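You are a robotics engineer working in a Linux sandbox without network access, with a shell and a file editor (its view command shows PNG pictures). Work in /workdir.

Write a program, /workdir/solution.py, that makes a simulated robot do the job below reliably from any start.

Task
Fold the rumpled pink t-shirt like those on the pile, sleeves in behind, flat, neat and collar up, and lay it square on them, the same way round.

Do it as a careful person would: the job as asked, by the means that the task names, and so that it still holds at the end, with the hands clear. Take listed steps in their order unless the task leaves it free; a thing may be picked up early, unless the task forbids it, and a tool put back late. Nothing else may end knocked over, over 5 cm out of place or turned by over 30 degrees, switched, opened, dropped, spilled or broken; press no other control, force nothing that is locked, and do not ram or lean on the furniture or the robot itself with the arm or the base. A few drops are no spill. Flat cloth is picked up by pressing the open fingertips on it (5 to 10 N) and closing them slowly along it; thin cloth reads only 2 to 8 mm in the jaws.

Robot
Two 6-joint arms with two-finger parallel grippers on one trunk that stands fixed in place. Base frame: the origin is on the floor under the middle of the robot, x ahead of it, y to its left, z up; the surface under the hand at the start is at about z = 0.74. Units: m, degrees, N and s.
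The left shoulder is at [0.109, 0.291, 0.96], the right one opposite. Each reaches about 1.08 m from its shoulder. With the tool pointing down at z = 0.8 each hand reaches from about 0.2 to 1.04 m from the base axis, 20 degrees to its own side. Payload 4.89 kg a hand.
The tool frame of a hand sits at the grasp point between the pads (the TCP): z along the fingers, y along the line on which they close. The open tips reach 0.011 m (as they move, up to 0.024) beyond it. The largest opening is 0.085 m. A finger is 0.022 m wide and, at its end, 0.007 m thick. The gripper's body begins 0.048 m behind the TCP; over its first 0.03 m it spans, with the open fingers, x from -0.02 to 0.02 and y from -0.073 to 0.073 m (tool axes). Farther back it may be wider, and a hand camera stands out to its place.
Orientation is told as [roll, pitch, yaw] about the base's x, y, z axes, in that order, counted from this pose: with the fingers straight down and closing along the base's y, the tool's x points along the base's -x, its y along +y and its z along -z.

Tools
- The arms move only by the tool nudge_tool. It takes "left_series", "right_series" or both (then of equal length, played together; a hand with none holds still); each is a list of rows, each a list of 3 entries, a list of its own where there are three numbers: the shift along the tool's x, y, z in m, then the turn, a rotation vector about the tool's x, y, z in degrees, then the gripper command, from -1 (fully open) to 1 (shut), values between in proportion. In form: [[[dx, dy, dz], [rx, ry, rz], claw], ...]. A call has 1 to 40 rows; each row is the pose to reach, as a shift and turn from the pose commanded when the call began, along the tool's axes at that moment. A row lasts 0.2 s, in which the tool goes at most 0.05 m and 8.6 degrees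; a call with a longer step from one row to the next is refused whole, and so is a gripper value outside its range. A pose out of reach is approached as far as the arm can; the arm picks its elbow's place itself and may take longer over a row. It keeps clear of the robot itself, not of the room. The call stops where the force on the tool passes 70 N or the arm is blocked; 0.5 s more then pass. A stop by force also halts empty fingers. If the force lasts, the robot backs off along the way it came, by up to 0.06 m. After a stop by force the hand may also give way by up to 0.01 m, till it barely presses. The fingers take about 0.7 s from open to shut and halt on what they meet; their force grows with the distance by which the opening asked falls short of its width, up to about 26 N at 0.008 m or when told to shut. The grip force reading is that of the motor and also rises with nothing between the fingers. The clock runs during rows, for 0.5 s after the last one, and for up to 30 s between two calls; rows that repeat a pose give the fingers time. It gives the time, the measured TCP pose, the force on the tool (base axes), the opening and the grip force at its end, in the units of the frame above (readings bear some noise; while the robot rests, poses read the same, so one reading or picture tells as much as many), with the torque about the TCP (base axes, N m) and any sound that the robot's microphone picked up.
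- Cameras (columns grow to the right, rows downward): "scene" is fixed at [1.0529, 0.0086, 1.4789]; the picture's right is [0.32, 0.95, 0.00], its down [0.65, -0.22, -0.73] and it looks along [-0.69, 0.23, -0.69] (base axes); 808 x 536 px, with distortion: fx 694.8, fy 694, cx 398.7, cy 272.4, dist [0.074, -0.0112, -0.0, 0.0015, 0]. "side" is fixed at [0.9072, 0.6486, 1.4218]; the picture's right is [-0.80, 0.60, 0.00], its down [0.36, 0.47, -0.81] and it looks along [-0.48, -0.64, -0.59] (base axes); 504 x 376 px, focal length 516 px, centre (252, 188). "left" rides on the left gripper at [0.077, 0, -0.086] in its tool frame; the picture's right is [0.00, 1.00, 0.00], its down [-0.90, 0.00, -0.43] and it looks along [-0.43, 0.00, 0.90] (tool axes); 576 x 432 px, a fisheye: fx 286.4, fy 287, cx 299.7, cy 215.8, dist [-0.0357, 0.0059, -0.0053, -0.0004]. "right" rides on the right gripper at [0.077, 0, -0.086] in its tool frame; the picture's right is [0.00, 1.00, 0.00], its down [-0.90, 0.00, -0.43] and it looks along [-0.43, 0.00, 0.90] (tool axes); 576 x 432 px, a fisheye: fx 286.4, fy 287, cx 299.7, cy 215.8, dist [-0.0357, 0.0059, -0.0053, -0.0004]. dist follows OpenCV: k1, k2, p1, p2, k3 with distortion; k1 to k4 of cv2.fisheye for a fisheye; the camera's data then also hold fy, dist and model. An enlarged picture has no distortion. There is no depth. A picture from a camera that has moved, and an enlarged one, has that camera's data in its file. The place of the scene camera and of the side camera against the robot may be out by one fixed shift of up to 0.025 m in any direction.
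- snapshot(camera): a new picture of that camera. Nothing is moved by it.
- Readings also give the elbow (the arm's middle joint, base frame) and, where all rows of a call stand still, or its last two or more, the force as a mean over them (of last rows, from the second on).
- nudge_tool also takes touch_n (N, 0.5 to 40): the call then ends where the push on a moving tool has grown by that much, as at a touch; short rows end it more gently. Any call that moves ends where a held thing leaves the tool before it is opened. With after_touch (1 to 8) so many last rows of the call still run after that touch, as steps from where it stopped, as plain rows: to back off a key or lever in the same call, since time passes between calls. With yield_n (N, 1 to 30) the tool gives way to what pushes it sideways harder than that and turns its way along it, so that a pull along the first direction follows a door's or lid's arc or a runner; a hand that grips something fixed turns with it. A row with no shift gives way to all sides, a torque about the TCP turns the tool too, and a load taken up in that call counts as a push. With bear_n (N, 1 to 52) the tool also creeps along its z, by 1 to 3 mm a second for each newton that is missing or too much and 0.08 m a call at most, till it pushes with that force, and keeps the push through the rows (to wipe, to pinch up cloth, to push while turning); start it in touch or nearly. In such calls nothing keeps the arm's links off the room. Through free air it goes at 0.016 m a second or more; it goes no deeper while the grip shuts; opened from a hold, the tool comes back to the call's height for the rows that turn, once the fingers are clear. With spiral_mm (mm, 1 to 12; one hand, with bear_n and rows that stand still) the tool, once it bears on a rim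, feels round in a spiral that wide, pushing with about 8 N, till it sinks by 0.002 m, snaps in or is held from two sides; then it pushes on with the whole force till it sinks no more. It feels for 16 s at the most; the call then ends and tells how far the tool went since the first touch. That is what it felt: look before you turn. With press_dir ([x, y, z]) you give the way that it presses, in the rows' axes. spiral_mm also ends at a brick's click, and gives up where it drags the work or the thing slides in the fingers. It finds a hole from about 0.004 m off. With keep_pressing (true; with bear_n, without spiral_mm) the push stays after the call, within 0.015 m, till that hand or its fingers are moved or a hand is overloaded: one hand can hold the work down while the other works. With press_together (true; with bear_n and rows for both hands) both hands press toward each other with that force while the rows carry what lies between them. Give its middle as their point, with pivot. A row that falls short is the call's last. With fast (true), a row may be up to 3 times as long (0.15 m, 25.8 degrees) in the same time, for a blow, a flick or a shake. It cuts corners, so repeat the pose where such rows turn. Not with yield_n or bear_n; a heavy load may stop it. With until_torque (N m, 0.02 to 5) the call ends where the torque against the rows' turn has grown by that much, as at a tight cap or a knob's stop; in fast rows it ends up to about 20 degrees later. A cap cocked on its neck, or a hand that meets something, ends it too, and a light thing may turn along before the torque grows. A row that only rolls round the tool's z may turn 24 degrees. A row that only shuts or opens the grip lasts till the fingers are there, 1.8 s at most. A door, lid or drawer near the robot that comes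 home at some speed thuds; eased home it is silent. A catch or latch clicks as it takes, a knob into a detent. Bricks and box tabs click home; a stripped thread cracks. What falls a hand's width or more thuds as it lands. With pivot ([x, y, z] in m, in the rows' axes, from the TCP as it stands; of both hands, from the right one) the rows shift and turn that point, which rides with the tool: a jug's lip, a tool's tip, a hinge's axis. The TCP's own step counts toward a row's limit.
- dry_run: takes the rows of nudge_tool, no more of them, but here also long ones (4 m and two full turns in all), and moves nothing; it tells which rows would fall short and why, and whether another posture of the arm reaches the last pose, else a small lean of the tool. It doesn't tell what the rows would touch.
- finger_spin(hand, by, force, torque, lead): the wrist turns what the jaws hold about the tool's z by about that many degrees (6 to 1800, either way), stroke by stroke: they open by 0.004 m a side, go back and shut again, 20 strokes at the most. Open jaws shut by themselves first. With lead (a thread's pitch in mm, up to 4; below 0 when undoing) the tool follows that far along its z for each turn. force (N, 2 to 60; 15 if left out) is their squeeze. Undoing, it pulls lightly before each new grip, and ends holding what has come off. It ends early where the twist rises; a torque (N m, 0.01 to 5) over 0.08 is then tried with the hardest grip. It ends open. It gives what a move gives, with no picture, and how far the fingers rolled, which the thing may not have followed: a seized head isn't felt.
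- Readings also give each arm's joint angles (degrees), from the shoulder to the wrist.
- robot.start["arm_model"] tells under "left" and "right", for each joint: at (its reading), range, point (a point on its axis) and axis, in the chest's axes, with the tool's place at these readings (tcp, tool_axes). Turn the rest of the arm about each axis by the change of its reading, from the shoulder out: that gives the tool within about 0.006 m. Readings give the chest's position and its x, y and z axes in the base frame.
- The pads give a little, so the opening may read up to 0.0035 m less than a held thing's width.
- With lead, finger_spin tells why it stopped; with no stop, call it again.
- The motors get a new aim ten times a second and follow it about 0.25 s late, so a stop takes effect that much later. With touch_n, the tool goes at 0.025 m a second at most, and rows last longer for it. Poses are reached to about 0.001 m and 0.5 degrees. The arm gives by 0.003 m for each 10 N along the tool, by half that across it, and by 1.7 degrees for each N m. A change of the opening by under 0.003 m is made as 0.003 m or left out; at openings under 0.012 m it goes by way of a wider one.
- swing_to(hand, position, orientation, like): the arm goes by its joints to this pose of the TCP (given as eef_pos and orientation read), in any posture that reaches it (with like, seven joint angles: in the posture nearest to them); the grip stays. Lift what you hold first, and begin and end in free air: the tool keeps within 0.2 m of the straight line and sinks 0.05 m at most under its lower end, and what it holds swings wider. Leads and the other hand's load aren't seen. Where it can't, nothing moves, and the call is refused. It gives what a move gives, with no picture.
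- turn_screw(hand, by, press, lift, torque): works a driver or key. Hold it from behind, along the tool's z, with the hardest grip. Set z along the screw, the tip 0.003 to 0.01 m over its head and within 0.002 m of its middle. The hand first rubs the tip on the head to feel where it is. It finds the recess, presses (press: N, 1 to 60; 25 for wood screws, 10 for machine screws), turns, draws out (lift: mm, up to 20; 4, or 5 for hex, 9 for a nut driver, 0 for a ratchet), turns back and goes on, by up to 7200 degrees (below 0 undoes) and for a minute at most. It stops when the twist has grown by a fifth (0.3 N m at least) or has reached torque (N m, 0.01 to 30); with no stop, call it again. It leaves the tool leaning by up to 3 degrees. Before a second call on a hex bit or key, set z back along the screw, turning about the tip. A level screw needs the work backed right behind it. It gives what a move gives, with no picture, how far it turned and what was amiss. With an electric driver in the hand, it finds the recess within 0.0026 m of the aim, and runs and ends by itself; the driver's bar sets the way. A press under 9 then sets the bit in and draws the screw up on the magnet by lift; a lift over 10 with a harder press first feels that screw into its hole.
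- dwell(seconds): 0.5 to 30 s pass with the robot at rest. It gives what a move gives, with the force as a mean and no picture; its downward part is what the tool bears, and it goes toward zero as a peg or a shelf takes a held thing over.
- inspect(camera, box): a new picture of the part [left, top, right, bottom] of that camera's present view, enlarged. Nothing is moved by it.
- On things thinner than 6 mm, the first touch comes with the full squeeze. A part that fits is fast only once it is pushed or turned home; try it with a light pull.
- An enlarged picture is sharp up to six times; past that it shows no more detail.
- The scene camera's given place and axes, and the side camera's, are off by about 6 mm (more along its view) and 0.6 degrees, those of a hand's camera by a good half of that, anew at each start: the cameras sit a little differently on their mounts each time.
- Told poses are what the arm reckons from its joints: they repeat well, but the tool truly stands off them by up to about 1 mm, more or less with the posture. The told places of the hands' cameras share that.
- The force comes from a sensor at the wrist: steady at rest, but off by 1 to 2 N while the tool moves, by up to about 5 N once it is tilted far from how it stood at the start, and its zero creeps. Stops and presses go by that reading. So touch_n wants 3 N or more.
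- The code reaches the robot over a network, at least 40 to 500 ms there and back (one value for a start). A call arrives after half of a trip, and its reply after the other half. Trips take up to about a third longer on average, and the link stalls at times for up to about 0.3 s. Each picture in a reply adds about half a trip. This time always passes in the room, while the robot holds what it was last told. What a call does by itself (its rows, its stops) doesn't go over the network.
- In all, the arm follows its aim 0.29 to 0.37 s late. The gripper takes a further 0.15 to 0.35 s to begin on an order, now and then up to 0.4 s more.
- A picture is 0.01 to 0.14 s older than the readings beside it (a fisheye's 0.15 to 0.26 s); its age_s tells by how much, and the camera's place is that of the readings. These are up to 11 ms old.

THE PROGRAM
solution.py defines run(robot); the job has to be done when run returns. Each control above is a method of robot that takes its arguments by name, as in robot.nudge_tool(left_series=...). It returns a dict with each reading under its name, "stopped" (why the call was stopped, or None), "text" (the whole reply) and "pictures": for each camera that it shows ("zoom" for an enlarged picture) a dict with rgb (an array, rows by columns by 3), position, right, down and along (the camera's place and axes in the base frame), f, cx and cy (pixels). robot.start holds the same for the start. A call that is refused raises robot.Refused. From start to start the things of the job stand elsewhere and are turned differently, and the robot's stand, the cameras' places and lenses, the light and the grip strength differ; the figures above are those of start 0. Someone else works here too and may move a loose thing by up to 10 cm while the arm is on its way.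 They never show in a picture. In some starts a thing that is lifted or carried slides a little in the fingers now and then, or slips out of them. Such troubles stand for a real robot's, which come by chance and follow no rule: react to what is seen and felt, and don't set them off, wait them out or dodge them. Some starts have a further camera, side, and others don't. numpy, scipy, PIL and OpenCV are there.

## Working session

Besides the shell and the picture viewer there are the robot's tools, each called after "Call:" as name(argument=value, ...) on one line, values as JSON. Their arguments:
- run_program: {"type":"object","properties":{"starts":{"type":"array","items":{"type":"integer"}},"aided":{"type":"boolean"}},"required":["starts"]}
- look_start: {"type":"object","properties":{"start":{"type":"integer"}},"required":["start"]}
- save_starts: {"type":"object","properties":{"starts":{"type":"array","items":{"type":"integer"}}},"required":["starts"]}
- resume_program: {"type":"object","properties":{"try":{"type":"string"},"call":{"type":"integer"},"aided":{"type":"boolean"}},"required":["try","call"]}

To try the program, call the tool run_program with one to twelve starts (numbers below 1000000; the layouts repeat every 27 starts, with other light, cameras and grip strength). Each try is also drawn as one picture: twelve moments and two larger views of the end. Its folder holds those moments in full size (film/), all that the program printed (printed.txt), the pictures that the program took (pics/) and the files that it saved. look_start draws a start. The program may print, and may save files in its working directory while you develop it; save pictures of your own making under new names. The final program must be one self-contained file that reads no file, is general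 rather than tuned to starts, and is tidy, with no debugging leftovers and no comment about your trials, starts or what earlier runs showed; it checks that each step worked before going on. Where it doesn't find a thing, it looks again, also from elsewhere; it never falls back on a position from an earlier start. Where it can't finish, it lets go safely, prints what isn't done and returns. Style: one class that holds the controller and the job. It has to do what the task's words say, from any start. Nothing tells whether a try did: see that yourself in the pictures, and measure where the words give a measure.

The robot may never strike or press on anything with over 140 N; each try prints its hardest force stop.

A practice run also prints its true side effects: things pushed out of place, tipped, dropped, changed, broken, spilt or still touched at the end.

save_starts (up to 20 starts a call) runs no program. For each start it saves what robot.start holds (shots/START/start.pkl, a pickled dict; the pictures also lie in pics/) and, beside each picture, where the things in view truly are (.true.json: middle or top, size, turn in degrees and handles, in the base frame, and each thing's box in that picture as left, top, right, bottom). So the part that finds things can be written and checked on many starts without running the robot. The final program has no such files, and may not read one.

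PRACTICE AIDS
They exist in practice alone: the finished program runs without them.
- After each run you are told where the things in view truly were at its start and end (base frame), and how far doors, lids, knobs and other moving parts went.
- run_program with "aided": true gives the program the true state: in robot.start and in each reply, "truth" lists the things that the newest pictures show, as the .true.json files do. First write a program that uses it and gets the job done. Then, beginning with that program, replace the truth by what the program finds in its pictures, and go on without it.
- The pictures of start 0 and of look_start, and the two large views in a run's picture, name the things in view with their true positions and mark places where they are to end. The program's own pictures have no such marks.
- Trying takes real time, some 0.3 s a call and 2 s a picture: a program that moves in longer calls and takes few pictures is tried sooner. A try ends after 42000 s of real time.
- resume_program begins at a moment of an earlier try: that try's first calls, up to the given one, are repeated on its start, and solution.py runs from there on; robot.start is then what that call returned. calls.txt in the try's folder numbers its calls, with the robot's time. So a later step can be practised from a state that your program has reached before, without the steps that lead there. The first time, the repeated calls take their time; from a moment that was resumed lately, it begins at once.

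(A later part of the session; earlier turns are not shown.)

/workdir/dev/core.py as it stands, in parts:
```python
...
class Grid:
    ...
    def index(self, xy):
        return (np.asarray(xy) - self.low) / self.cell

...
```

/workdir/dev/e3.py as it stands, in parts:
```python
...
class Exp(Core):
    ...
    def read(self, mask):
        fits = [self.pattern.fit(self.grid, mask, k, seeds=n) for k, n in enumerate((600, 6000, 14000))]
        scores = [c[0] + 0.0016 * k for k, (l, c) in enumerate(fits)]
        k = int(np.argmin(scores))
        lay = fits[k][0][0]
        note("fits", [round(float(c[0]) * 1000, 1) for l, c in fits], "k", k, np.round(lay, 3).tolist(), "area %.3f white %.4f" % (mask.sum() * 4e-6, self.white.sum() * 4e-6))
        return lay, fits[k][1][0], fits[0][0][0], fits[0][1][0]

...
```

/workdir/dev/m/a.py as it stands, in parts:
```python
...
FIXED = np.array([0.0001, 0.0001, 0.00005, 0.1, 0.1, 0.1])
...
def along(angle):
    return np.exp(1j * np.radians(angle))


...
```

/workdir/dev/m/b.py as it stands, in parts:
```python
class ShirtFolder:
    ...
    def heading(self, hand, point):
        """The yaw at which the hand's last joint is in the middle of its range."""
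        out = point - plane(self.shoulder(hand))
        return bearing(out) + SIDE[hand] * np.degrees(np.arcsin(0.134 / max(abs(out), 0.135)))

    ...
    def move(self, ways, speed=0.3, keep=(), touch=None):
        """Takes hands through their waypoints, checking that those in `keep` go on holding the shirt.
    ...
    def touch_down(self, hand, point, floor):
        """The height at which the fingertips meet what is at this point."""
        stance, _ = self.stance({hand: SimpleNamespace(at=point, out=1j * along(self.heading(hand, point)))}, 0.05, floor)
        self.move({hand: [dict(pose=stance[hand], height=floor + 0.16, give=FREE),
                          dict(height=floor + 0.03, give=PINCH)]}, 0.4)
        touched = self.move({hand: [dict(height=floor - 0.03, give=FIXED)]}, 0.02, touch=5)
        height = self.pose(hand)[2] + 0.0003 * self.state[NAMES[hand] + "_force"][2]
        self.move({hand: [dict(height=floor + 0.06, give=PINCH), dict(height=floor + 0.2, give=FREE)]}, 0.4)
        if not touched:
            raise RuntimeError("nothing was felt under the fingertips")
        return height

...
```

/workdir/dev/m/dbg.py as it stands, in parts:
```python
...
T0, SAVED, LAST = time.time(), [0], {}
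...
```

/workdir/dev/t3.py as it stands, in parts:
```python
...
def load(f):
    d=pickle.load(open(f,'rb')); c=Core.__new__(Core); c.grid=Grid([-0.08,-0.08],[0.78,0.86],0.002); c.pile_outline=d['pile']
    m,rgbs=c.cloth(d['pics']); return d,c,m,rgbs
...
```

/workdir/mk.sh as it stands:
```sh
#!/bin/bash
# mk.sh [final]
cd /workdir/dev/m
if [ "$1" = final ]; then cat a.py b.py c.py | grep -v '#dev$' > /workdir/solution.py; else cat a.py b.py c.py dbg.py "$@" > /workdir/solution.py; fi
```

```bash
cd /workdir; cat dev/m/c.py; cat dev/m/dbg.py
```

```text
    def find_pile(self):
        """Looks down on the pile: its middle, the way its collars point, its outline and the middle of its print."""
        for height, aside in ((0.42, -0.03), (0.56, -0.1)):
            target = self.pile.mean()
            self.move({LEFT: [dict(self.rise(LEFT), opening=OPEN),
                              dict(pose=self.viewpoint(LEFT, target, height, aside), give=AIMED)]}, 0.5)
            pic = self.picture(LEFT)
            grid = make_grid(target - 0.28 - 0.28j, target + 0.28 + 0.28j, 0.002)
            _, pink, white = colours(pic, grid.at, self.pile_top - 0.008)
            self.debug_pile(pic, grid)  #dev
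            parts = blobs(opened(solid(pink, 2), 4), 6000)
            if parts:
                break
        else:
            raise RuntimeError("the pile is not in sight")
        ring = hull(grid.at[min(parts, key=lambda part: abs(grid.at[part].mean() - target))])
        (u, v), (a, b), angle = cv2.minAreaRect(np.c_[ring.real, ring.imag].astype("f4"))
        middle, axis = complex(u, v), along(wrap(angle + 90 * (b > a), 180))
        marks = grid.at[opened(white & fill(grid, ring), 2)]
        mark = marks.mean() if len(marks) > 200 else None
        if mark is not None and dot(mark - middle, axis) > 0.02:
            axis = -axis
        note("pile", np.round(middle, 4), "axis %.1f size %.3f %.3f" % (bearing(axis), max(a, b), min(a, b)), mark)  #dev
        return SimpleNamespace(middle=middle, axis=axis, ring=ring, mark=mark)

    # ---- Spreading the shirt

    def shortfall(self, places, heights):
        """How far the hands fall short of each of these pairs of places."""
        wish = np.tile([self.pose(hand) for hand in BOTH], (len(places), 1, 1))
        wish[..., :3], wish[..., 4:6] = raised(np.array(places), heights), 0
        poses, _ = self.relax(wish, np.tile(HELD, (len(places), 2, 1)))
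        return np.linalg.norm((poses - wish)[..., :3], axis=-1).max(1) - np.minimum(self.room(poses).min(-1), 0)

    def string_out(self, hand):
        """Lifts the shirt with one hand and lays it out in a line; gives the grip for its far tip."""
        other, way, middle = 1 - hand, 1j * self.forward * SIDE[hand], self.centre - 0.02
        top, end = middle - 0.1 * way, middle + 0.2 * way
        yaw = self.pose(hand)[3]
        yaw += np.clip(self.heading(hand, middle) - yaw, -60, 60)
        watch, low = self.viewpoint(other, middle - 0.06 * way, 0.4, 0.12), self.pose(hand)[2]
        self.move({hand: [dict(height=low + 0.003), dict(height=low + 0.02, rows=2), dict(height=low + 0.15),
                          dict(at=top, height=0.52, yaw=yaw, lean=0, give=HELD * [5, 5, 3, 1, 1, 1]), dict(rows=2),
                          dict(height=0.445), dict(at=(top + end) / 2, height=0.28, rows=3),
                          dict(at=end, height=0.115, rows=3)],
                   other: [dict(opening=OPEN, give=FREE), {}, self.rise(other, 0.18),
                           dict(pose=watch, at=middle - 0.36 * way, height=0.31, give=FREE), {}, {}, {},
                           dict(pose=watch, give=AIMED)]}, 0.45, keep=[hand])
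        view = self.see([self.picture(other)], 0.008)
        reach = abs(view.cloth - end) * (dot(view.cloth - end, way) < -0.03) if view else np.zeros(1)
        if reach.max() < 0.16:
            raise RuntimeError("the shirt did not trail out")
        tip = view.cloth[reach.argmax()]
        out = unit(tip - view.cloth[abs(view.cloth - tip) < 0.06].mean())
        return SimpleNamespace(at=tip - 0.025 * out, out=1j * out, play=45)

    def take_heap(self, view):
        """Pinches an outlying part of the shirt, however it lies; gives the hand that holds it."""
        middle = view.cloth.mean()
        spots = view.ring - 0.03 * np.exp(1j * np.angle(view.ring - middle))
        free = (spots.real > 0.02) & (spots.imag > 0.02) & (spots.imag < self.span - 0.035)
        spots = spots[free & lookup(view.grid, view.mask, spots)]
        for spot in spots[np.argsort(-abs(spots - middle))][:240:20]:
            grip = SimpleNamespace(at=spot, out=1j * unit(spot - middle), play=45)
            cost, hand = min((self.stance({hand: grip}, 0.05)[1] + 10 * abs(spot - plane(self.shoulder(hand))), hand)
                             for hand in BOTH)
            if cost < 20:
                self.pinch({hand: grip}, 0.05, floor=0.003, hover=0.08)
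                return hand
        raise RuntimeError("no part of the shirt is within reach")

    def funnel(self, hand):
        """From any hold, passes the shirt on by its lowest tips till two corners are held, and lays it out."""
        for _ in range(2):
            self.pinch({1 - hand: self.string_out(hand)}, 0.05, floor=0.001, hover=0.04, keep=[hand])
            hand = 1 - hand
        twists = [np.clip(self.heading(hand, self.centre) - self.pose(hand)[3], -30, 30) for hand in BOTH]
        self.spread(twists, 0.37, 0.3, complex(self.near + 0.06, self.mid), -1, stretch=0.11)

    def spread(self, twists, gap, length, finish, draw, across=1j, stretch=0.05, drag=0.04):
        """Hangs the shirt between both hands, pulls it taut and lays it down while drawing it toward `finish`."""
        def pair(point):
            return [point + side * across * gap / 2 for side in SIDE]

        middle, half = (self.place(LEFT) + self.place(RIGHT)) / 2, (self.place(LEFT) - self.place(RIGHT)) / 2
        hold = finish - draw * length
        hold = complex(np.clip(hold.real, self.near + 0.08, self.near + 0.26), hold.imag)
        turn, ways = wrap(bearing(across) - bearing(half)), {}
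        for hand in BOTH:
            ways[hand] = [dict(height=self.pose(hand)[2] + 0.07)]
            for share, height in ((0.35, 0.55), (0.7, 0.85), (1, 1)):
                arm = unit(half) * along(share * turn) * (abs(half) + min(1, 2 * share) * (gap / 2 - abs(half)))
                ways[hand].append(dict(at=middle + share * (hold - middle) + SIDE[hand] * arm, lean=0,
                                       height=height * (length + 0.1), yaw=self.pose(hand)[3] + share * twists[hand]))
        self.move(ways, 0.35, keep=BOTH)
        self.move({hand: [dict(at=self.place(hand) + SIDE[hand] * across * stretch)] for hand in BOTH},
                  0.05, keep=BOTH, touch=3)
        gap = abs(self.place(LEFT) - self.place(RIGHT)) - 0.012
        runs = length + drag - np.arange(0, 0.2, 0.02)
        short = self.shortfall([pair(finish - draw * run) for run in runs], length + 0.035)
        run = runs[np.argmin(np.maximum(short, 0.003))]
        note("   gap %.3f run %.3f length %.3f" % (gap, run, length))  #dev
        course = ((run, length + 0.035, 0, 1), (run - 0.04, length - 0.035, 0, 2), (0.05, 0.026, 25, 8), (0, 0.004, 25, 2))
        self.move({hand: [dict(at=pair(finish - draw * back)[hand], height=height, lean=-lean * draw, rows=rows)
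                          for back, height, lean, rows in course] for hand in BOTH}, 0.3, keep=BOTH)
        ends = [self.place(hand) for hand in BOTH]
        self.release({hand: 0.028 * draw for hand in BOTH})
        return ends

    @staticmethod
    def edge_grips(handles, across=1j):
        """Grips for a left and a right handle, with the twists that turn the held edge into line with the hands."""
        return {hand: SimpleNamespace(at=handle.edge - 0.007 * handle.out, out=handle.out, play=25,
                                      twist=wrap(bearing(-SIDE[hand] * across) - bearing(handle.inward)))
                for hand, handle in enumerate(handles)}

    def take_edge(self, grips):
        """Pinches with both hands; gives the twists that their wrists have room for."""
        self.pinch(grips, 0.042)
        wound = [self.pose(hand)[3] - self.heading(hand, self.centre) for hand in BOTH]
        return [np.clip(wound[hand] + grips[hand].twist, -140, 140) - wound[hand] for hand in BOTH]

    def choose_edge(self, view, lay, history):
        """Which edge to lift the shirt by, "hem" or "top", and its handles; None if neither lies open."""
        repeats = {"hem": 0.04 * (history[-1:] == ["hem"]) + 0.15 * (history[-2:] == ["hem"] * 2),
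                   "top": 0.05 + 0.25 * (history[-1:] == ["top"])}
        plans = []
        for edge, course in (("hem", (0.03 + 0j, HEM, HEM.real)), ("top", (COLLAR, TIP, 0.15))):
            handles = sorted((find_handle(view, lay, side, *course) for side in SIDE), key=lambda h: -h.edge.imag)
            apart = handles[LEFT].edge - handles[RIGHT].edge
            cost = (2 if edge == "hem" else 1) * sum(handle.cost for handle in handles) + repeats[edge]
            cost += (abs(apart) < 0.15) + 0.004 * self.stance(self.edge_grips(handles), 0.042)[1]
            plans.append((cost, edge, handles))
        note("   plans", [(p[1], round(p[0], 3), [np.round(h.point, 3) for h in p[2]]) for p in plans])  #dev
        cost, edge, handles = min(plans, key=lambda plan: plan[0])
        self.debug_lay(lay, handles)  #dev
        return (edge, handles) if cost < 0.8 else (None, None)

    def lift_by_top(self, handles):
        """Hangs the shirt by its shoulders and draws it toward the robot, which lays its hem open."""
        gap = abs(handles[LEFT].point - handles[RIGHT].point) - 0.07
        length = (handles[LEFT].point + handles[RIGHT].point).imag / 2 - 0.02
        self.spread(self.take_edge(self.edge_grips(handles)), gap, length, complex(self.near + 0.05, self.mid), -1)

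    def lift_by_hem(self, handles, turn_over):
        """Hangs the shirt by its hem and draws it away from the robot, collar near.

        To turn it over, it is first laid crosswise, so that each hand can take the other's corner.
        """
        gap, length = abs(handles[LEFT].point - handles[RIGHT].point) - 0.07, COLLAR.imag - 0.018
        if turn_over:
            straight = (plane(self.local([0, 0, 0])) + 0.8 * self.forward).imag
            draw, v = min((1j, min(max(straight, 0.42), self.span - 0.07)),
                          (-1j, max(min(straight, self.span - 0.44), 0.06)), key=lambda end: abs(end[1] - straight))
            across = 1j * draw
            ends = self.spread(self.take_edge(self.edge_grips(handles, across)), gap, length,
                               complex(self.near + 0.18, v), draw, across, drag=0.0)
            view, handles = self.look(), []
            for hand in (RIGHT, LEFT):
                outward = unit(draw + SIDE[hand] * across)
                edge, out = corner_at(view, ends[hand] + 0.025 * outward, outward)
                if abs(edge - ends[hand]) > 0.07:
                    raise RuntimeError("the hem is not where it was laid")
                handles.append(SimpleNamespace(edge=edge, out=out, inward=-SIDE[hand] * across))
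        self.spread(self.take_edge(self.edge_grips(handles)), gap, length, complex(self.near + length, self.mid), 1)

    def lay_flat(self):
        """Works the shirt till it lies flat and face down, collar near; gives the view of it and its frame."""
        history, failures = [], 0
        while failures < 6 and self.state["clock"] < TIME_LIMIT - 110:
            try:
                view = self.look()
                fits = [fit_pattern(view, folds) for folds in range(3 if view.area > 0.055 else 0)]
                face_up = len(view.print) > 75
                note("   fits", [round(float(f[0]) * 1000, 1) for f in fits], "area %.3f print %d" % (view.area, len(view.print)), history)  #dev
                if view.area > 0.115 and not face_up:
                    origin, across, flaw = flat_frame(view, fits[0][1])
                    placed = abs(wrap(bearing(across) - 90)) < 15 and abs(origin + MIDDLE * across - self.centre) < 0.06
                    if placed and flaw < 1 + 0.2 * max(0, history.count("hem") - 1):
                        return view, origin, across
                misfit, lay = min(fits, key=lambda fit: fit[0] + 0.0008 * fit[1].size, default=(np.inf, None))
                edge, handles = self.choose_edge(view, lay, history) if misfit < 0.012 else (None, None)
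                history.append(edge)
                if edge == "hem":
                    corners = laid(lay, PRINT + np.array([0, 0.002, 0.002j]))[0]
                    unfolded = ((corners[2] - corners[0]) / (corners[1] - corners[0] + 1e-9)).imag > 0
                    self.lift_by_hem(handles, face_up and unfolded == (handles[LEFT].point.real > 0))
                elif edge == "top":
                    self.lift_by_top(handles)
                else:
                    self.funnel(self.take_heap(view))
            except RuntimeError as trouble:
                print("Spreading again, as", trouble)
                note("FAILED", trouble)  #dev
                failures += 1
                self.let_go()
        raise RuntimeError("the shirt could not be spread flat")

    # ---- Folding

    def fold_over(self, arcs, floor):
        """Swings the pinched edges over and lays them down; an arc is (start, crease point, goal, twist)."""
        ways, sweeps = {}, {}
        for hand, (start, crease, goal, twist) in arcs.items():
            over, yaw, lag = unit(goal - crease), self.pose(hand)[3], self.place(hand) - start
            sweeps[hand], ways[hand] = 0.025 * over, []
            for angle in (25, 60, 95, 130, 160, 180):
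                swing, share = along(angle), angle / 180
                point = crease + abs(swing.real) * ((start if angle < 90 else goal) - crease)
                ways[hand].append(dict(at=point + lag * max(0, 1 - angle / 50), yaw=yaw + share * twist,
                                       height=0.82 * abs(start - crease) * swing.imag + floor * min(1, 2 * share),
                                       lean=-25 * share * over, rows=2))
        self.move(ways, 0.24, keep=BOTH)
        self.release(sweeps, 0.026)

    def fold_sides(self, view, origin, across):
        """Folds each side with its sleeve onto the shirt's back."""
        def hem_edge(side):
            half = mirrored((view.ring - origin) / across, side)
            level = extreme(half, 1 - 1j).imag + 0.022
            return complex(half[abs(half.imag - level) < 0.004].real.max(), level)

        def on_table(point):
            return origin + mirrored(point, side) * across

        opening, depth, crease = 0.038, 0.023, FOLDED_WIDTH / 2
        seam = unit(TIP - SHOULDER)
        edges = {side: hem_edge(side) for side in SIDE}
        for side in (-1, 1):
            half = mirrored((view.ring - origin) / across, side)
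            sleeve = half[(half.real > 0.165) & (half.imag > 0.2)]
            if not len(sleeve):
                raise RuntimeError("a sleeve is hidden")
            cuff, out = rim_at(view, on_table(sleeve[np.argmin(abs(abs(sleeve - SHOULDER) - 0.1) - 0.2 * sleeve.real)]))
            hem = SimpleNamespace(at=on_table(hem_edge(side) + opening / 2 - depth), out=side * across)
            top = SimpleNamespace(at=cuff + (opening / 2 - depth) * out, out=out,
                                  twist=np.clip(wrap(bearing(across) - bearing(out), 180), -40, 40))
            own = LEFT if side > 0 else RIGHT
            far = min((own, 1 - own), key=lambda hand: 2 * (hand != own) + self.stance({hand: hem, 1 - hand: top}, opening)[1])
            self.pinch({far: hem, 1 - far: top}, opening, steady=True)
            arcs = {}
            for hand, held, pull, shift, twist in (
                    (far, edges[side] - depth, -0.003j, hem_edge(side) - edges[side], 0),
                    (1 - far, SHOULDER + (0.1 - 1j * depth) * seam, 0.003j, 0, top.twist)):
                points = held, complex(crease, held.imag), 2 * crease + 0.008 + mirrored(held, -1) + pull
                arcs[hand] = *(on_table(point + shift) for point in points), twist
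            self.fold_over(arcs, 0.008)
            view = self.look()
            half = mirrored((view.ring - origin) / across, side)
            note("   side", side, [round(half[abs(half.imag - y) < 0.01].real.max(initial=0), 3) for y in np.arange(0.02, 0.41, 0.04)])  #dev
            if half.real.max() > crease + 0.035:
                raise RuntimeError("a side did not fold in")
        return view

    def fold_half(self, view, origin, across):
        """Folds the hem up to the collar."""
        opening, depth = 0.046, 0.032
        ring = (view.ring - origin) / across
        crease = ring.imag.max() - FOLDED_LENGTH
        chest = ring[abs(ring.imag - 0.33) < 0.05].real
        corners = [mirrored(extreme(mirrored(ring, side), 1 - 1j), side) for side in SIDE]
        aside = (chest.max() + chest.min()) / 2 - np.mean(corners).real
        grips, arcs = {}, {}
        for hand, corner in enumerate(corners):
            out = mirrored(along(-45), SIDE[hand])
            held = corner - depth * out
            goal = complex(held.real + aside, 2 * crease - held.imag - 0.012)
            grips[hand] = SimpleNamespace(at=origin + (held + opening / 2 * out) * across, out=out * across,
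                                          lean=-5 * out * across)
            points = held, complex(held.real + aside / 2, crease), goal
            arcs[hand] = *(origin + point * across for point in points), -25 * SIDE[hand]
        self.pinch(grips, opening, floor=0.0005, steady=True)
        self.fold_over(arcs, 0.014)

    # ---- Laying it on the pile

    def measure_packet(self, view):
        """The folded shirt's middle, the way from its collar to its fold, its length and its width."""
        angle = cv2.minAreaRect(np.c_[view.ring.real, view.ring.imag].astype("f4"))[2]
        axis = along(wrap(angle, 90))
        z = view.cloth / axis
        first, last = z.real.min(), np.percentile(z.real, 97) + 0.006
        right, left = np.percentile(z.imag, [5, 95]) + [-0.009, 0.009]
        note("packet", np.round(complex(first + last, left + right) / 2 * axis, 4), "axis %.1f size %.3f %.3f extent %.3f %.3f" % (bearing(axis), last - first, left - right, np.ptp(z.real), np.ptp(z.imag)))  #dev
        if abs(last - first - FOLDED_LENGTH) > 0.04 or abs(left - right - FOLDED_WIDTH) > 0.04:
            raise RuntimeError("the folded shirt is out of shape")
        return complex(first + last, left + right) / 2 * axis, axis, last - first, left - right

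    def put_on_pile(self):
        """Lifts the folded shirt by its fold and lays it on the pile, collar first, which turns it face up."""
        pile = self.find_pile()
        self.set_pile(pile.ring)
        self.pile_top = self.touch_down(LEFT, pile.middle, 0.05)
        note("pile top", self.pile_top)  #dev
        middle, axis, length, width = self.measure_packet(self.look())
        pile.middle += self.pile.mean() - pile.ring.mean()
        opening, depth, lane = 0.056, 0.034, width / 2 - 0.026
        hang = length - depth
        spots = [middle + (length / 2 - depth + 1j * side * lane) * axis for side in SIDE]
        leans = [-10 * axis, (-10 + 25j) * axis]
        self.pinch({hand: SimpleNamespace(at=spots[hand] + opening / 2 * axis, out=axis, lean=leans[hand],
                                          yaw=bearing(axis) + 90, play=8) for hand in BOTH},
                   opening, floor=0.0005, steady=True)
        self.move({hand: [dict(at=spots[hand] - back * axis, height=height, lean=leans[hand] + 10 * axis, rows=2)
                          for back, height in ((0.015, 0.035), (hang - 0.03, hang - 0.015), (hang - 0.01, hang + 0.03))]
                   for hand in BOTH}, 0.24, keep=BOTH)
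        # Where the right hand cannot reach over the pile's far edge, the shirt is laid on a slant.
        ends = np.array([pile.middle + (depth - length / 2 + 1j * side * lane) * pile.axis for side in SIDE])
        first = pile.middle + (length / 2 - 0.5j * width) * pile.axis
        slants = pile.axis * along(-np.arange(0, 39, 3))[:, None]
        hangs = dot(first - ends, slants)
        short = self.shortfall(ends + hangs * slants, self.pile_top + hangs + 0.02)
        best = np.argmin(np.maximum(short, 0.002))
        slant, hangs = slants[best, 0], hangs[best]
        note("   slant %.0f short %.3f" % (bearing(slant / pile.axis), short[best]))  #dev
        ways, turn = {}, bearing(pile.axis / axis)
        for hand in BOTH:
            above = ends[hand] + hangs[hand] * slant
            ways[hand] = [dict(at=self.place(hand) + 0.1 * (above - self.place(hand)), height=self.pile_top + hang + 0.05),
                          dict(at=above, height=self.pile_top + hangs[hand] + 0.04, rows=10,
                               yaw=self.pose(hand)[3] + turn + bearing(slant / pile.axis)),
                          dict(height=self.pile_top + hangs[hand] + 0.015, rows=3)]
        self.move(ways, 0.24, keep=BOTH)
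        self.debug_side()  #dev
        ways = {}
        for hand in BOTH:
            backs = np.maximum(hangs[hand] - np.linspace(0.004, hangs.max(), 6), 0)
            ways[hand] = [dict(at=ends[hand] + back * slant, height=self.pile_top + max(back, 0.012), rows=2,
                               lean=leans[hand] * pile.axis / axis + (10 + 6 * k) * pile.axis)
                          for k, back in enumerate(backs)]
        self.move(ways, 0.24, keep=BOTH)
        self.release({hand: -0.04 * pile.axis for hand in BOTH}, 0.034)
        return pile

    def check_pile(self, before):
        """Raises if the shirt does not lie square on the pile."""
        self.move({RIGHT: [dict(pose=self.viewpoint(RIGHT, self.centre, 0.55, 0.2), give=FREE)]}, 0.5)
        self.pile_top += 0.012
        after = self.find_pile()
        z = (after.ring - before.middle) / before.axis
        beyond = max(abs(z.real).max() - FOLDED_LENGTH / 2, abs(z.imag).max() - FOLDED_WIDTH / 2)
        note("beyond %.3f" % beyond, None if after.mark is None or before.mark is None else np.round((after.mark - before.mark) / before.axis, 3))  #dev

    # ---- The job

    def let_go(self):
        """Lays down whatever is held, at the place of work, and opens the hands."""
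        holding = [hand for hand in BOTH if self.holds(hand) and self.pose(hand)[2] > 0.03]
        try:
            if holding:
                self.string_out(holding[0])
        except RuntimeError as trouble:
            print("While laying the shirt down,", trouble)
        self.move({hand: [dict(opening=max(self.opening[hand], 0.04), give=FIXED), self.rise(hand, 0.2)] for hand in BOTH})

    def run(self):
        self.survey()
        self.feel_table()
        for _ in range(2):
            try:
                view, origin, across = self.lay_flat()
                view = self.fold_sides(view, origin, across)
                self.fold_half(view, origin, across)
                self.check_pile(self.put_on_pile())
                return
            except RuntimeError as trouble:
                print("Starting again, as", trouble)
                note("FAILED", trouble)  #dev
                self.let_go()
                if self.state["clock"] > 170:  #dev
                    return  #dev


def run(robot):
    ShirtFolder(robot).run()


import pickle, time, traceback
T0, SAVED, LAST = time.time(), [0], {}


def note(*a):
    with open("log.txt", "a") as f:
        print(*a, file=f)


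def _plan(self, wish, eased):
    d = abs(eased - wish).max(0)
    r = self.room(eased)
    LAST["plan"] = " dev%s room %.3f#%d" % (np.round(np.r_[1000 * d[:, :3].max(1), d[:, 3:6].max(1)]).astype(int).tolist(), r.min(), r.min(0).argmin())


def _move(self, part):
    who = [f.name for f in traceback.extract_stack()[-4:-2]]
    s = "%-22s t=%.1f r=%.0f n=%d" % ("/".join(who)[-22:], self.state["clock"], time.time() - T0, len(part))
    for h in BOTH:
        q = self.pose(h)
        s += " | %.3f %.3f %.3f %d %d %d F%.0f w%.1f" % (*q[:3], *np.round(q[3:6]), self.state[NAMES[h] + "_force"][2], 1000 * self.state[NAMES[h] + "_grip_width"])
    off = max(np.linalg.norm((self.pose(h) - part[-1, h])[:3]) for h in BOTH)
    stop = self.state["stopped"] or ""
    note(s + LAST.pop("plan", ""), "off %.3f" % off if off > 0.004 else "", "touch" if "changed by" in stop else stop[:150])
    for l in self.state["text"].split("\n"):
        if "out of reach" in l or "would" in l or "sound" in l.lower():
            note("      TEXT", l[:260])


def _keep(self, tag, pics):
    keys = lies = None
    for t in self.state.get("truth", []):
        if t["name"] == "pink t-shirt":
            keys, lies = np.array([self.local(p) for p in t["own_corners"] + [t["neck"]]]), t["lies_open"]
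    name = "k%02d_%s" % (SAVED[0], tag)
    SAVED[0] += 1
    note("  keep", name, lies, "" if keys is None else np.round(keys, 3).tolist())
    pickle.dump(dict(pics=pics, keys=keys, origin=self.origin, axes=self.axes, pile=self.pile, truth=self.state.get("truth")), open(name + ".pkl", "wb"))
    return name


def _px(grid, z):
    z = (z - grid.low) / grid.cell
    return int(round(z.imag)), int(round(z.real))


def _view(self, pics, view):
    name = _keep(self, traceback.extract_stack()[-4].name if len(pics) == 2 else "tip", pics)
    im = top_view(pics[0], self.grid.at, 0.004)
    if view:
        im[grown(view.mask, 1) & ~view.mask] = (0, 255, 0)
    LAST["im"], LAST["name"] = im, name
    cv2.imwrite(name + ".jpg", im[::-1, ::-1, ::-1])


def _lay(self, lay, handles):
    im = LAST["im"]
    for z in laid(lay, resample(whole(HEM, ARMPIT, CUFF, TIP, SHOULDER, COLLAR, NECK), 200))[0]:
        cv2.circle(im, _px(self.grid, z), 0, (0, 0, 0), -1)
    for h in handles:
        cv2.line(im, _px(self.grid, h.edge + 0.014 * h.out), _px(self.grid, h.edge - 0.028 * h.out), (255, 255, 0), 2)
    cv2.imwrite(LAST["name"] + ".jpg", im[::-1, ::-1, ::-1])


def _pile(self, pic, grid):
    cv2.imwrite(_keep(self, "pile", [pic]) + ".jpg", top_view(pic, grid.at, self.pile_top - 0.008)[::-1, ::-1, ::-1])


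def _side(self):
    pic = self.robot.snapshot(camera="scene")["pictures"]["scene"]
    cv2.imwrite("hang%02d.jpg" % SAVED[0], pic["rgb"][..., ::-1])


ShirtFolder.debug_plan, ShirtFolder.debug_move, ShirtFolder.debug_view = _plan, _move, _view
ShirtFolder.debug_lay, ShirtFolder.debug_pile, ShirtFolder.debug_side = _lay, _pile, _side
```

```bash
cd /workdir; cat dev/fake3.py; tail -n 12 /tmp/fake/0/log.txt | cut -c1-260
```

```text
"""Kinematic stand-in with drawn pictures and scripted shirt states."""
import sys,os,json,glob,copy,pickle,time,importlib.util,numpy as np,cv2
from scipy.spatial.transform import Rotation as Ro
sp=importlib.util.spec_from_file_location('sol','/workdir/solution.py'); m=importlib.util.module_from_spec(sp); sp.loader.exec_module(m)
DOWN=m.DOWN
KNOWN={0:.44-.184j,1:.496-.128j,13:.492-.228j,14:.592-.276j,16:.258-.086j,2:.536-.328j,22:.192-.324j,25:.296-.324j,3:.281-.326j,4:.492-.524j,6:.436-.328j,9:.288-.324j}
RING=m.whole(m.HEM,m.ARMPIT,m.CUFF,m.TIP,m.SHOULDER,m.COLLAR,m.NECK)
def rect(c,ax,l,w): return c+ax*np.array([l+1j*w,l-1j*w,-l-1j*w,-l+1j*w])/2
class Fake:
    class Refused(Exception): pass
    def __init__(s,n):
        s.start=pickle.load(open(f'/workdir/shots/{n}/start.pkl','rb')); s.st=copy.deepcopy(s.start); s.st['pictures']={}
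        for f in glob.glob(f'/workdir/shots/{n}/pics/*.true.json'):
            for t in json.load(open(f))['things']:
                if t['name']=='folded pink t-shirt' and t['centre'][2]>0.76: s.pc,s.pa=complex(*t['centre'][:2]),m.along(t['yaw']+90)
                if t['name']=='pink t-shirt': s.heap=complex(*t['centre'][:2])
        s.turn=m.along(-45) if n==16 else 1
        s.o=KNOWN.get(n, s.pc-(.175+.70j))
        s.shirt=[rect(s.heap,m.along(20),.2,.1),rect(s.heap,m.along(70),.16,.09)]; s.white=None
        s.yaw={h:s.st[h+'_orientation'][2] for h in m.NAMES}; s.cpu=0
        r,c=np.mgrid[:432,:576]; P=s.start['pictures']['left']; z=(c-P['cx'])/P['f']+1j*(r-P['cy'])/P['fy']
        t=np.linspace(0,1.4,200); a=np.interp(abs(z),t*np.polyval([*P['dist'][::-1],1],t*t),t); z=z/np.maximum(abs(z),1e-9)*np.sin(a)
        s.rays=np.stack([z.real,z.imag,np.cos(a)],-1); s.P=P
    def R(s,h): return Ro.from_euler('xyz',s.st[h+'_orientation'],degrees=True).as_matrix()@DOWN
    def nudge_tool(s,left_series=None,right_series=None,fast=False,touch_n=None):
        s.st['stopped']=None; s.st['text']=''
        if left_series and right_series: assert len(left_series)==len(right_series)
        for k,(h,rows) in enumerate((('left',left_series),('right',right_series))):
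            if not rows: continue
            assert len(rows)<=40
            json.dumps(rows)
            p=np.zeros(3); r=Ro.identity(); R=s.R(h); p0=np.array(s.st[h+'_eef_pos'])
            for d,rv,c in rows:
                q=Ro.from_rotvec(rv,degrees=True)
                assert np.linalg.norm(np.array(d)-p)<=(0.15 if fast else 0.05),(d,p)
                assert np.degrees((r.inv()*q).magnitude())<=(25.8 if fast else 8.6)
                p=np.array(d); r=q
                s.yaw[h]+=m.wrap(Ro.from_matrix(R@r.as_matrix()@DOWN).as_euler('ZXY',degrees=True)[0]-s.yaw[h])
            e=p0+R@p
            if touch_n:
                s.st['stopped']='changed by'
                if e[2]<p0[2]-.02: e[2]=.7625+(.042 if abs(m.plane(e)-s.pc)<.1 else 0)
            s.st[h+'_eef_pos']=e.tolist()
            s.st[h+'_orientation']=Ro.from_matrix(R@r.as_matrix()@DOWN).as_euler('xyz',degrees=True).tolist()
            s.st[h+'_grip_width']=max(0.003,(1-c)/2*0.085); n=len(rows)
            hd=m.bearing(m.plane(e)-.06-.42j*m.SIDE[k]); s.st[h+'_joint angles']=[-hd,0,0,0,0,0,s.yaw[h]-hd]
        s.st['clock']+=0.2*n+0.8
        return copy.deepcopy(s.st)
    def snapshot(s,camera):
        if camera=='scene': return dict(s.st,pictures={camera:s.start['pictures'][camera]})
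        R=s.R(camera); A=np.array([R@[0,1,0],R@[-.9036,0,-.4284],R@[-.4284,0,.9036]]); pos=s.st[camera+'_eef_pos']+R@m.CAMERA
        d=s.rays@A; g=m.make_grid(-.3-1.2j,1.6+1.4j,.002) if not hasattr(s,'g') else s.g; s.g=g
        rgb=np.full((432,576,3),(120,100,70),'u1')
        for polys,z,col in (([s.o+s.turn*np.array([0,.8,.8+1.4j,1.4j])],.74,(130,165,210)),(s.shirt,.744,(245,150,165)),(s.white or [],.744,(240,240,245)),
                            ([rect(s.pc,s.pa,.229,.189)],.772,(245,150,165)),([rect(s.pc-.06*s.pa,s.pa,.08,.07)],.772,(240,240,245))):
            hit=m.plane(pos+d*((z-pos[2])/np.minimum(d[...,2:],-.01)))
            for p in polys: rgb[m.lookup(g,m.fill(g,p),hit)]=col
        return dict(s.st,pictures={camera:dict(s.P,rgb=rgb,position=pos,right=A[0],down=A[1],along=A[2])})
def test(n):
    f=Fake(n); S=m.ShirtFolder(f); W=lambda z:m.plane(S.origin)+z*m.plane(S.axes[:,0])
    def wrapf(name,before=None,after=None):
        g=getattr(S,name)
        def w(*a,**k):
            if before: before(*a,**k)
            r=g(*a,**k)
            if after: after(r,*a,**k)
            return r
        setattr(S,name,w)
    def string(hand):
        way=1j*S.forward*m.SIDE[hand]; f.shirt=[W(rect(S.centre-.02+.02*way,way,.36,.07))]
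    wrapf('string_out',string)
    st=dict(k=0,up=True)
    def spread(ends,twists,gap,length,finish,draw,across=1j,**k):
        st['k']+=1; f.white=None; dense=m.resample(RING,200)
        if st['k']==1:
            lay=np.array([[S.near+.05,S.mid,0.75,2.4,0.0]]); z=m.laid(lay,dense)[0]; z+=S.near+.03-z.real.min(); f.shirt=[W(m.hull(z))]
            P=m.PATTERN; pts=P.grid.at[P.off_cloth==0]; z=m.laid(lay,pts)[0]; z+=S.near+.03-z.real.min()
            mask=np.zeros(S.grid.at.shape,bool); i=((z-S.grid.low)/.002); mask[i.real.astype(int),i.imag.astype(int).clip(0,460)]=1
            f.shirt=[W(m.outline(S.grid,m.solid(m.grown(mask,1),2)))]
        elif draw==-1 and length<.39:
            z=dense.real+1j*np.minimum(dense.imag,.36); T=lambda z:W(finish+(z-.35j)*1j); f.shirt=[T(z)]; f.white=[T(rect(.24j,1,.08,.05))] if st['up'] else None
        else:
            T=lambda z:W(finish+(z-.018j)*1j*draw); f.shirt=[T(RING)]; st['T']=T; st['ring']=RING.copy()
            if draw!=1: st['up']=not st['up']
            f.white=[T(rect(.24j,1,.08,.05))] if st['up'] and draw==1 else None
    wrapf('spread',after=spread)
    def fold(r,arcs,floor):
        st['f']=st.get('f',0)+1; z=m.resample(st['ring'],300)
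        z={1:np.maximum(z.real,-.093)+1j*z.imag,2:np.minimum(z.real,.093)+1j*z.imag,3:z.real+1j*np.maximum(z.imag,.202)}[st['f']]
        st['ring']=z; f.shirt=[st['T'](z)]
    wrapf('fold_over',after=fold)
    wrapf('check_pile',lambda p:setattr(f,'shirt',[]))
    t=time.process_time(); S.run(); print(n,'clock %.0f cpu %.0f'%(f.st['clock'],time.process_time()-t),flush=True)
if __name__=='__main__':
    for n in sys.argv[1:]:
        d='/tmp/fake/'+n; os.system(f'rm -rf {d}; mkdir -p {d}'); os.chdir(d)
        try: test(int(n))
        except Exception:
            import traceback; print(n,traceback.format_exc()[-900:])
   gap 0.322 run 0.450 length 0.410
w/spread               t=197.6 r=13 n=16 | 0.422 0.421 0.004 -41 -13 -13 F0 w3.0 | 0.422 0.099 0.004 41 -5 12 F0 w3.0 dev[0, 0, 6, 13] room 0.010#12  
spread/release         t=199.4 r=13 n=5 | 0.452 0.421 0.074 -39 -6 -9 F0 w30.0 | 0.452 0.099 0.074 39 2 9 F0 w30.0 dev[0, 0, 7, 7] room 0.010#12  
lay_flat/look          t=201.2 r=13 n=5 | 0.266 0.454 0.444 -8 -6 0 F0 w85.0 | 0.250 0.063 0.447 8 -4 0 F0 w85.0 dev[0, 0, 0, 0] room 0.013#12  
  keep k14_lay_flat None 
   fits [0.7, 0.8, 0.7] area 0.141 print 0 [None, 'hem']
   flaws [0.44, 0.15, 0.01, 0.03, 0.08, -1.06, 0.01, 0.02, 0.1, -1.01]
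   stance [[0.119, 0.037, 0.0, -48.318, 0.0, -0.0, 0.038], [0.416, 0.112, 0.0, -0.056, -0.0, 0.0, 0.038]] 0.5
fold_sides/pinch       t=203.6 r=15 n=8 | 0.119 0.037 0.030 -48 0 0 F0 w38.0 | 0.416 0.112 0.030 0 0 0 F0 w38.0 dev[0, 0, 0, 0] room 0.024#24  
fold_sides/pinch       t=206.2 r=15 n=9 | 0.133 0.049 -0.000 -48 0 0 F0 w3.0 | 0.416 0.131 -0.000 0 0 0 F0 w3.0 dev[0, 0, 0, 0] room 0.043#24  
w/fold_over            t=209.4 r=15 n=12 | 0.131 0.281 0.008 -8 4 -25 F0 w3.0 | 0.419 0.195 0.008 7 8 -20 F0 w3.0 dev[0, 0, 0, 11] room 0.011#12  
fold_over/release      t=211.2 r=16 n=5 | 0.130 0.309 0.078 -8 4 -25 F0 w26.0 | 0.422 0.222 0.078 11 12 -18 F0 w26.0 dev[0, 0, 0, 4] room 0.011#12  
```

```bash
cd /workdir; python3 - <<'E'
import re
p='dev/m/b.py'; s=open(p).read()
old=s[s.index("        stance, _ = self.stance({hand: SimpleNamespace(at=point, out=1j * along(self.heading"):s.index("        self.move({hand: [dict(pose=stance[hand], height=floor + 0.16")]
new='''        grip = SimpleNamespace(at=point, out=1j * along(self.heading(hand, point)), play=60)
        stance, _ = self.stance({hand: grip}, 0.05, floor - 0.025)
'''
s=s.replace(old,new).replace("[dict(height=floor - 0.03, give=FIXED)]}, 0.02, touch=5)","[dict(height=floor - 0.025, give=FIXED)]}, 0.02, touch=5)")
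open(p,'w').write(s)
p='dev/m/dbg.py'; s=open(p).read()
s=s.replace("T0, SAVED","np.set_printoptions(legacy='1.25', suppress=True)\nT0, SAVED")
open(p,'w').write(s)
E
./mk.sh; export OMP_NUM_THREADS=1 OPENBLAS_NUM_THREADS=1; python3 dev/fake3.py 0; tail -n 32 /tmp/fake/0/log.txt | cut -c1-220
```

```text
0 clock 174 cpu 13
fold_over/release      t=129.6 r=11 n=5 | 0.422 0.298 0.078 -2 0 24 F0 w26.0 | 0.130 0.212 0.078 6 3 25 F0 w26.0 dev[0, 0, 2, 0] room 0.012#0  
fold_sides/look        t=131.4 r=11 n=5 | 0.266 0.454 0.444 -8 -6 0 F0 w85.0 | 0.250 0.063 0.447 8 -4 0 F0 w85.0 dev[0, 0, 0, 0] room 0.013#0  
  keep k08_fold_sides None 
   side 1 [0.094, 0.094, 0.094, 0.094, 0.094, 0.094, 0.094, 0.094, 0.094, 0.094]
   stance [[0.432, 0.348, 0.001, -45.063, 0.0, -5.0, 0.046], [0.432, 0.174, 0.001, 44.587, 2.187, 4.891, 0.046]] 0.0
fold_half/pinch        t=133.4 r=12 n=6 | 0.432 0.348 0.031 -45 0 -5 F0 w46.0 | 0.432 0.174 0.030 45 2 5 F0 w46.0 dev[0, 1, 0, 2] room 0.010#12  
fold_half/pinch        t=136.0 r=12 n=9 | 0.415 0.331 0.000 -45 0 -5 F0 w3.0 | 0.415 0.191 0.001 45 2 5 F0 w3.0 dev[0, 0, 0, 0] room 0.012#12  
w/fold_over            t=139.8 r=12 n=15 | 0.073 0.331 0.014 -70 9 24 F0 w3.0 | 0.072 0.191 0.014 70 9 -23 F0 w3.0 dev[0, 0, 0, 0] room 0.031#12  
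fold_over/release      t=141.6 r=12 n=5 | 0.045 0.331 0.084 -70 9 24 F0 w26.0 | 0.045 0.191 0.084 70 9 -23 F0 w26.0 dev[0, 0, 0, 0] room 0.049#24  
put_on_pile/find_pile  t=143.6 r=12 n=6 | 0.184 0.672 0.316 -8 -5 0 F0 w85.0 | 0.045 0.191 0.084 70 9 -23 F0 w26.0 dev[0, 0, 0, 0] room 0.049#24  
  keep k09_pile None 
pile (0.1591+0.7011j) axis 2.0 size 0.228 0.189 (0.10021808951429308+0.6985229901310084j)
put_on_pile/touch_down t=145.4 r=12 n=5 | 0.159 0.701 0.080 40 11 1 F0 w50.0 | 0.045 0.191 0.084 70 9 -23 F0 w26.0 dev[0, 0, 0, 0] room 0.032#10  
put_on_pile/touch_down t=149.0 r=12 n=14 | 0.159 0.701 0.040 40 11 1 F0 w50.0 | 0.045 0.191 0.084 70 9 -23 F0 w26.0 dev[0, 0, 0, 0] room 0.010#10 off 0.015 touch
put_on_pile/touch_down t=150.4 r=12 n=3 | 0.159 0.701 0.250 40 11 1 F0 w50.0 | 0.045 0.191 0.084 70 9 -23 F0 w26.0 dev[0, 0, 0, 0] room 0.055#10  
pile top 0.039897205359130564
put_on_pile/look       t=152.2 r=12 n=5 | 0.266 0.454 0.444 -8 -6 0 F0 w85.0 | 0.250 0.063 0.447 8 -4 0 F0 w85.0 dev[0, 0, 0, 0] room 0.038#12  
  keep k10_put_on_pile None 
packet (0.125+0.261j) axis 0.0 size 0.226 0.188 extent 0.226 0.186
   stance [[0.232, 0.329, 0.001, 90.0, -0.0, 10.0, 0.056], [0.232, 0.193, 0.001, 90.0, 25.0, 10.0, 0.056]] 0.0
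put_on_pile/pinch      t=154.4 r=12 n=7 | 0.232 0.329 0.030 90 0 10 F0 w56.0 | 0.232 0.193 0.031 90 25 10 F0 w56.0 dev[0, 0, 0, 0] room 0.032#24  
put_on_pile/pinch      t=157.0 r=12 n=9 | 0.204 0.329 0.001 90 0 10 F0 w3.0 | 0.204 0.193 0.001 90 25 10 F0 w3.0 dev[0, 0, 0, 0] room 0.032#24  
run/put_on_pile        t=159.6 r=12 n=9 | 0.022 0.329 0.222 90 0 0 F0 w3.0 | 0.022 0.193 0.222 90 25 0 F0 w3.0 dev[0, 0, 0, 0] room 0.034#24  
   slant 0 short 0.000
run/put_on_pile        t=163.8 r=13 n=17 | 0.270 0.773 0.247 92 0 0 F0 w3.0 | 0.274 0.637 0.247 71 58 -18 F0 w3.0 dev[0, 0, 0, 35] room 0.006#12  
run/put_on_pile        t=167.8 r=13 n=16 | 0.078 0.766 0.052 92 0 -30 F0 w3.0 | 0.082 0.630 0.052 71 35 -19 F0 w3.0 dev[0, 0, 0, 33] room 0.007#12  
put_on_pile/release    t=169.6 r=13 n=5 | 0.034 0.765 0.122 94 2 -24 F0 w34.0 | 0.039 0.629 0.122 71 35 -19 F0 w34.0 dev[0, 0, 6, 0] room 0.011#6  
w/check_pile           t=171.8 r=13 n=7 | 0.034 0.765 0.122 94 2 -24 F0 w34.0 | 0.250 0.063 0.447 8 -4 0 F0 w85.0 dev[0, 0, 0, 0] room 0.011#6  
check_pile/find_pile   t=174.0 r=13 n=7 | 0.186 0.663 0.316 -8 -5 0 F0 w85.0 | 0.250 0.063 0.447 8 -4 0 F0 w85.0 dev[0, 0, 0, 0] room 0.017#6  
  keep k11_pile None 
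pile (0.1587+0.7005j) axis 2.0 size 0.226 0.186 (0.10068978377832812+0.6985010622686996j)
beyond 0.001 -0j
```

```bash
cd /workdir; export OMP_NUM_THREADS=1 OPENBLAS_NUM_THREADS=1; (python3 dev/fake3.py $(seq 1 2 26) > /tmp/f1.txt 2>&1 &) ; python3 dev/fake3.py $(seq 2 2 26) > /tmp/f2.txt 2>&1; sleep 20; cat /tmp/f1.txt /tmp/f2.txt | cut -c1-200 | head -120
```

```text
1 clock 175 cpu 15
3 clock 173 cpu 13
5 clock 174 cpu 13
7 clock 173 cpu 13
9 clock 173 cpu 13
11 clock 174 cpu 15
13 clock 174 cpu 13
15 clock 176 cpu 12
17 clock 175 cpu 11
19 clock 175 cpu 13
21 clock 175 cpu 16
23 clock 175 cpu 15
25 clock 173 cpu 14
2 clock 174 cpu 15
4 clock 175 cpu 14
6 clock 173 cpu 13
8 clock 175 cpu 14
10 clock 177 cpu 16
12 clock 174 cpu 14
14 clock 177 cpu 16
16 clock 174 cpu 9
18 clock 174 cpu 13
20 clock 175 cpu 12
22 clock 174 cpu 13
24 clock 175 cpu 14
26 clock 174 cpu 14
```

```bash
cd /workdir; cat > dev/devs.py <<'E'
import sys,re
for d in sys.argv[1:]:
    out=[]
    for l in open(d+'/log.txt'):
        m=re.search(r'dev\[(\d+), (\d+), (\d+), (\d+)\] room (\S+)#(\d+)',l)
        if m:
            a=list(map(int,m.groups()[:4])); r=float(m.group(5)); w=l.split()[0]
            if ('look' in w or 'survey' in w or 'touch' in w or 'feel' in w or 'find_pile' in w or 'check' in w) and r>-.002: continue
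            if max(a[:2])>(45 if 'string' in w or 'pinch' in w else 8) or max(a[2:])>40 or r<-.001: out.append('%s %s %s#%s'%(w[-16:],a,m.group(5),m.group(6)))
        if 'FAILED' in l or ('slant' in l and 'slant 0 short 0.00' not in l): out.append(l.strip())
    print(d.split('/')[-1],'; '.join(out))
E
python3 dev/devs.py $(for i in $(seq 0 26); do echo /tmp/fake/$i; done)
```

```text
0 
1 w/spread [0, 0, 7, 48] 0.008#12; slant -36 short 0.001; run/put_on_pile [0, 0, 0, 41] 0.005#12
2 
3 
4 w/string_out [2, 0, 41, 0] 0.008#0; w/spread [0, 0, 41, 18] 0.007#0; w/spread [0, 0, 48, 6] 0.008#0
5 w/spread [16, 0, 63, 0] -0.002#9
6 
7 
8 run/put_on_pile [0, 1, 0, 42] 0.004#12; run/put_on_pile [0, 0, 0, 41] 0.005#12
9 _on_pile/release [0, 0, 10, 1] -0.005#24
10 slant -3 short 0.002; run/put_on_pile [0, 1, 0, 43] 0.004#12; run/put_on_pile [0, 0, 5, 42] 0.005#12
11 
12 
13 
14 w/spread [0, 0, 48, 40] 0.007#12; w/spread [0, 0, 24, 41] 0.007#12
15 w/spread [0, 0, 41, 35] 0.007#12; w/spread [0, 0, 21, 43] 0.008#12; slant -12 short 0.001
16 
17 w/spread [0, 0, 47, 5] 0.008#0
18 w/spread [8, 0, 37, 2] -0.005#9
19 slant -3 short 0.001; run/put_on_pile [0, 1, 0, 41] 0.004#12
20 w/spread [0, 0, 3, 41] 0.008#12; run/put_on_pile [0, 1, 0, 41] 0.005#12
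21 slant -12 short 0.001
22 w/spread [16, 0, 61, 0] -0.002#9; run/put_on_pile [0, 0, 42, 16] 0.009#10
23 w/spread [0, 0, 6, 45] 0.008#12; slant -12 short 0.001
24 
25 
26 
```

```bash
cd /workdir; ls runs; ls runs/005* | head -40; python3 - <<'E'
import pickle,glob
f=sorted(glob.glob('/workdir/runs/005*/**/k0[01]*.pkl',recursive=True))[:4]
for x in f:
    d=pickle.load(open(x,'rb')); print(x,{k:(type(v).__name__) for k,v in d.items()}, [list(p.keys()) for p in d['pics']][:1])
E
```

```text
003_start0
004_start0
004_start2
004_start22
004_start25
004_start3
004_start5
005_start0
005_start1
005_start13
005_start14
005_start16
005_start2
005_start22
005_start25
005_start3
005_start4
005_start6
005_start9
006_start0
006_start2
007_start1
runs/005_start0:
calls.txt
film
film.png
k00_calib.pkl
k01_calib.pkl
k02_calib.pkl
k03_state.jpg
k03_state.pkl
k04_tip.jpg
k04_tip.pkl
k05_tip.jpg
k05_tip.pkl
k06_state.jpg
k06_state.pkl
k06_zplan.jpg
k07_state.jpg
k07_state.pkl
k07_zplan.jpg
k08_state.jpg
k08_state.pkl
k08_zplan.jpg
k09_state.jpg
k09_state.pkl
k10_side.jpg
k10_side.pkl
k11_side.jpg
k11_side.pkl
k12_packet.jpg
k12_packet.pkl
k13_pile.pkl
k14_carry.pkl
k15_pile.pkl
log.txt
pics
printed.txt
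solution.py

runs/005_start1:
calls.txt
/workdir/runs/005_start0/k00_calib.pkl {'pics': 'list', 'keys': 'ndarray', 'lies': 'float', 'tag': 'str', 'origin': 'ndarray', 'axes': 'ndarray', 'pile': 'ndarray', 'hands': 'dict'} [['position', 'right', 'down', 'along', 'f', 'cx', 'cy', 'fy', 'dist', 'model', 'age_s', 'rgb']]
/workdir/runs/005_start0/k01_calib.pkl {'pics': 'list', 'keys': 'ndarray', 'lies': 'float', 'tag': 'str', 'origin': 'ndarray', 'axes': 'ndarray', 'pile': 'ndarray', 'hands': 'dict'} [['position', 'right', 'down', 'along', 'f', 'cx', 'cy', 'fy', 'dist', 'model', 'age_s', 'rgb']]
/workdir/runs/005_start1/k00_calib.pkl {'pics': 'list', 'keys': 'ndarray', 'lies': 'float', 'tag': 'str', 'origin': 'ndarray', 'axes': 'ndarray', 'pile': 'ndarray', 'hands': 'dict'} [['position', 'right', 'down', 'along', 'f', 'cx', 'cy', 'fy', 'dist', 'model', 'age_s', 'rgb']]
/workdir/runs/005_start1/k01_calib.pkl {'pics': 'list', 'keys': 'ndarray', 'lies': 'float', 'tag': 'str', 'origin': 'ndarray', 'axes': 'ndarray', 'pile': 'ndarray', 'hands': 'dict'} [['position', 'right', 'down', 'along', 'f', 'cx', 'cy', 'fy', 'dist', 'model', 'age_s', 'rgb']]
```

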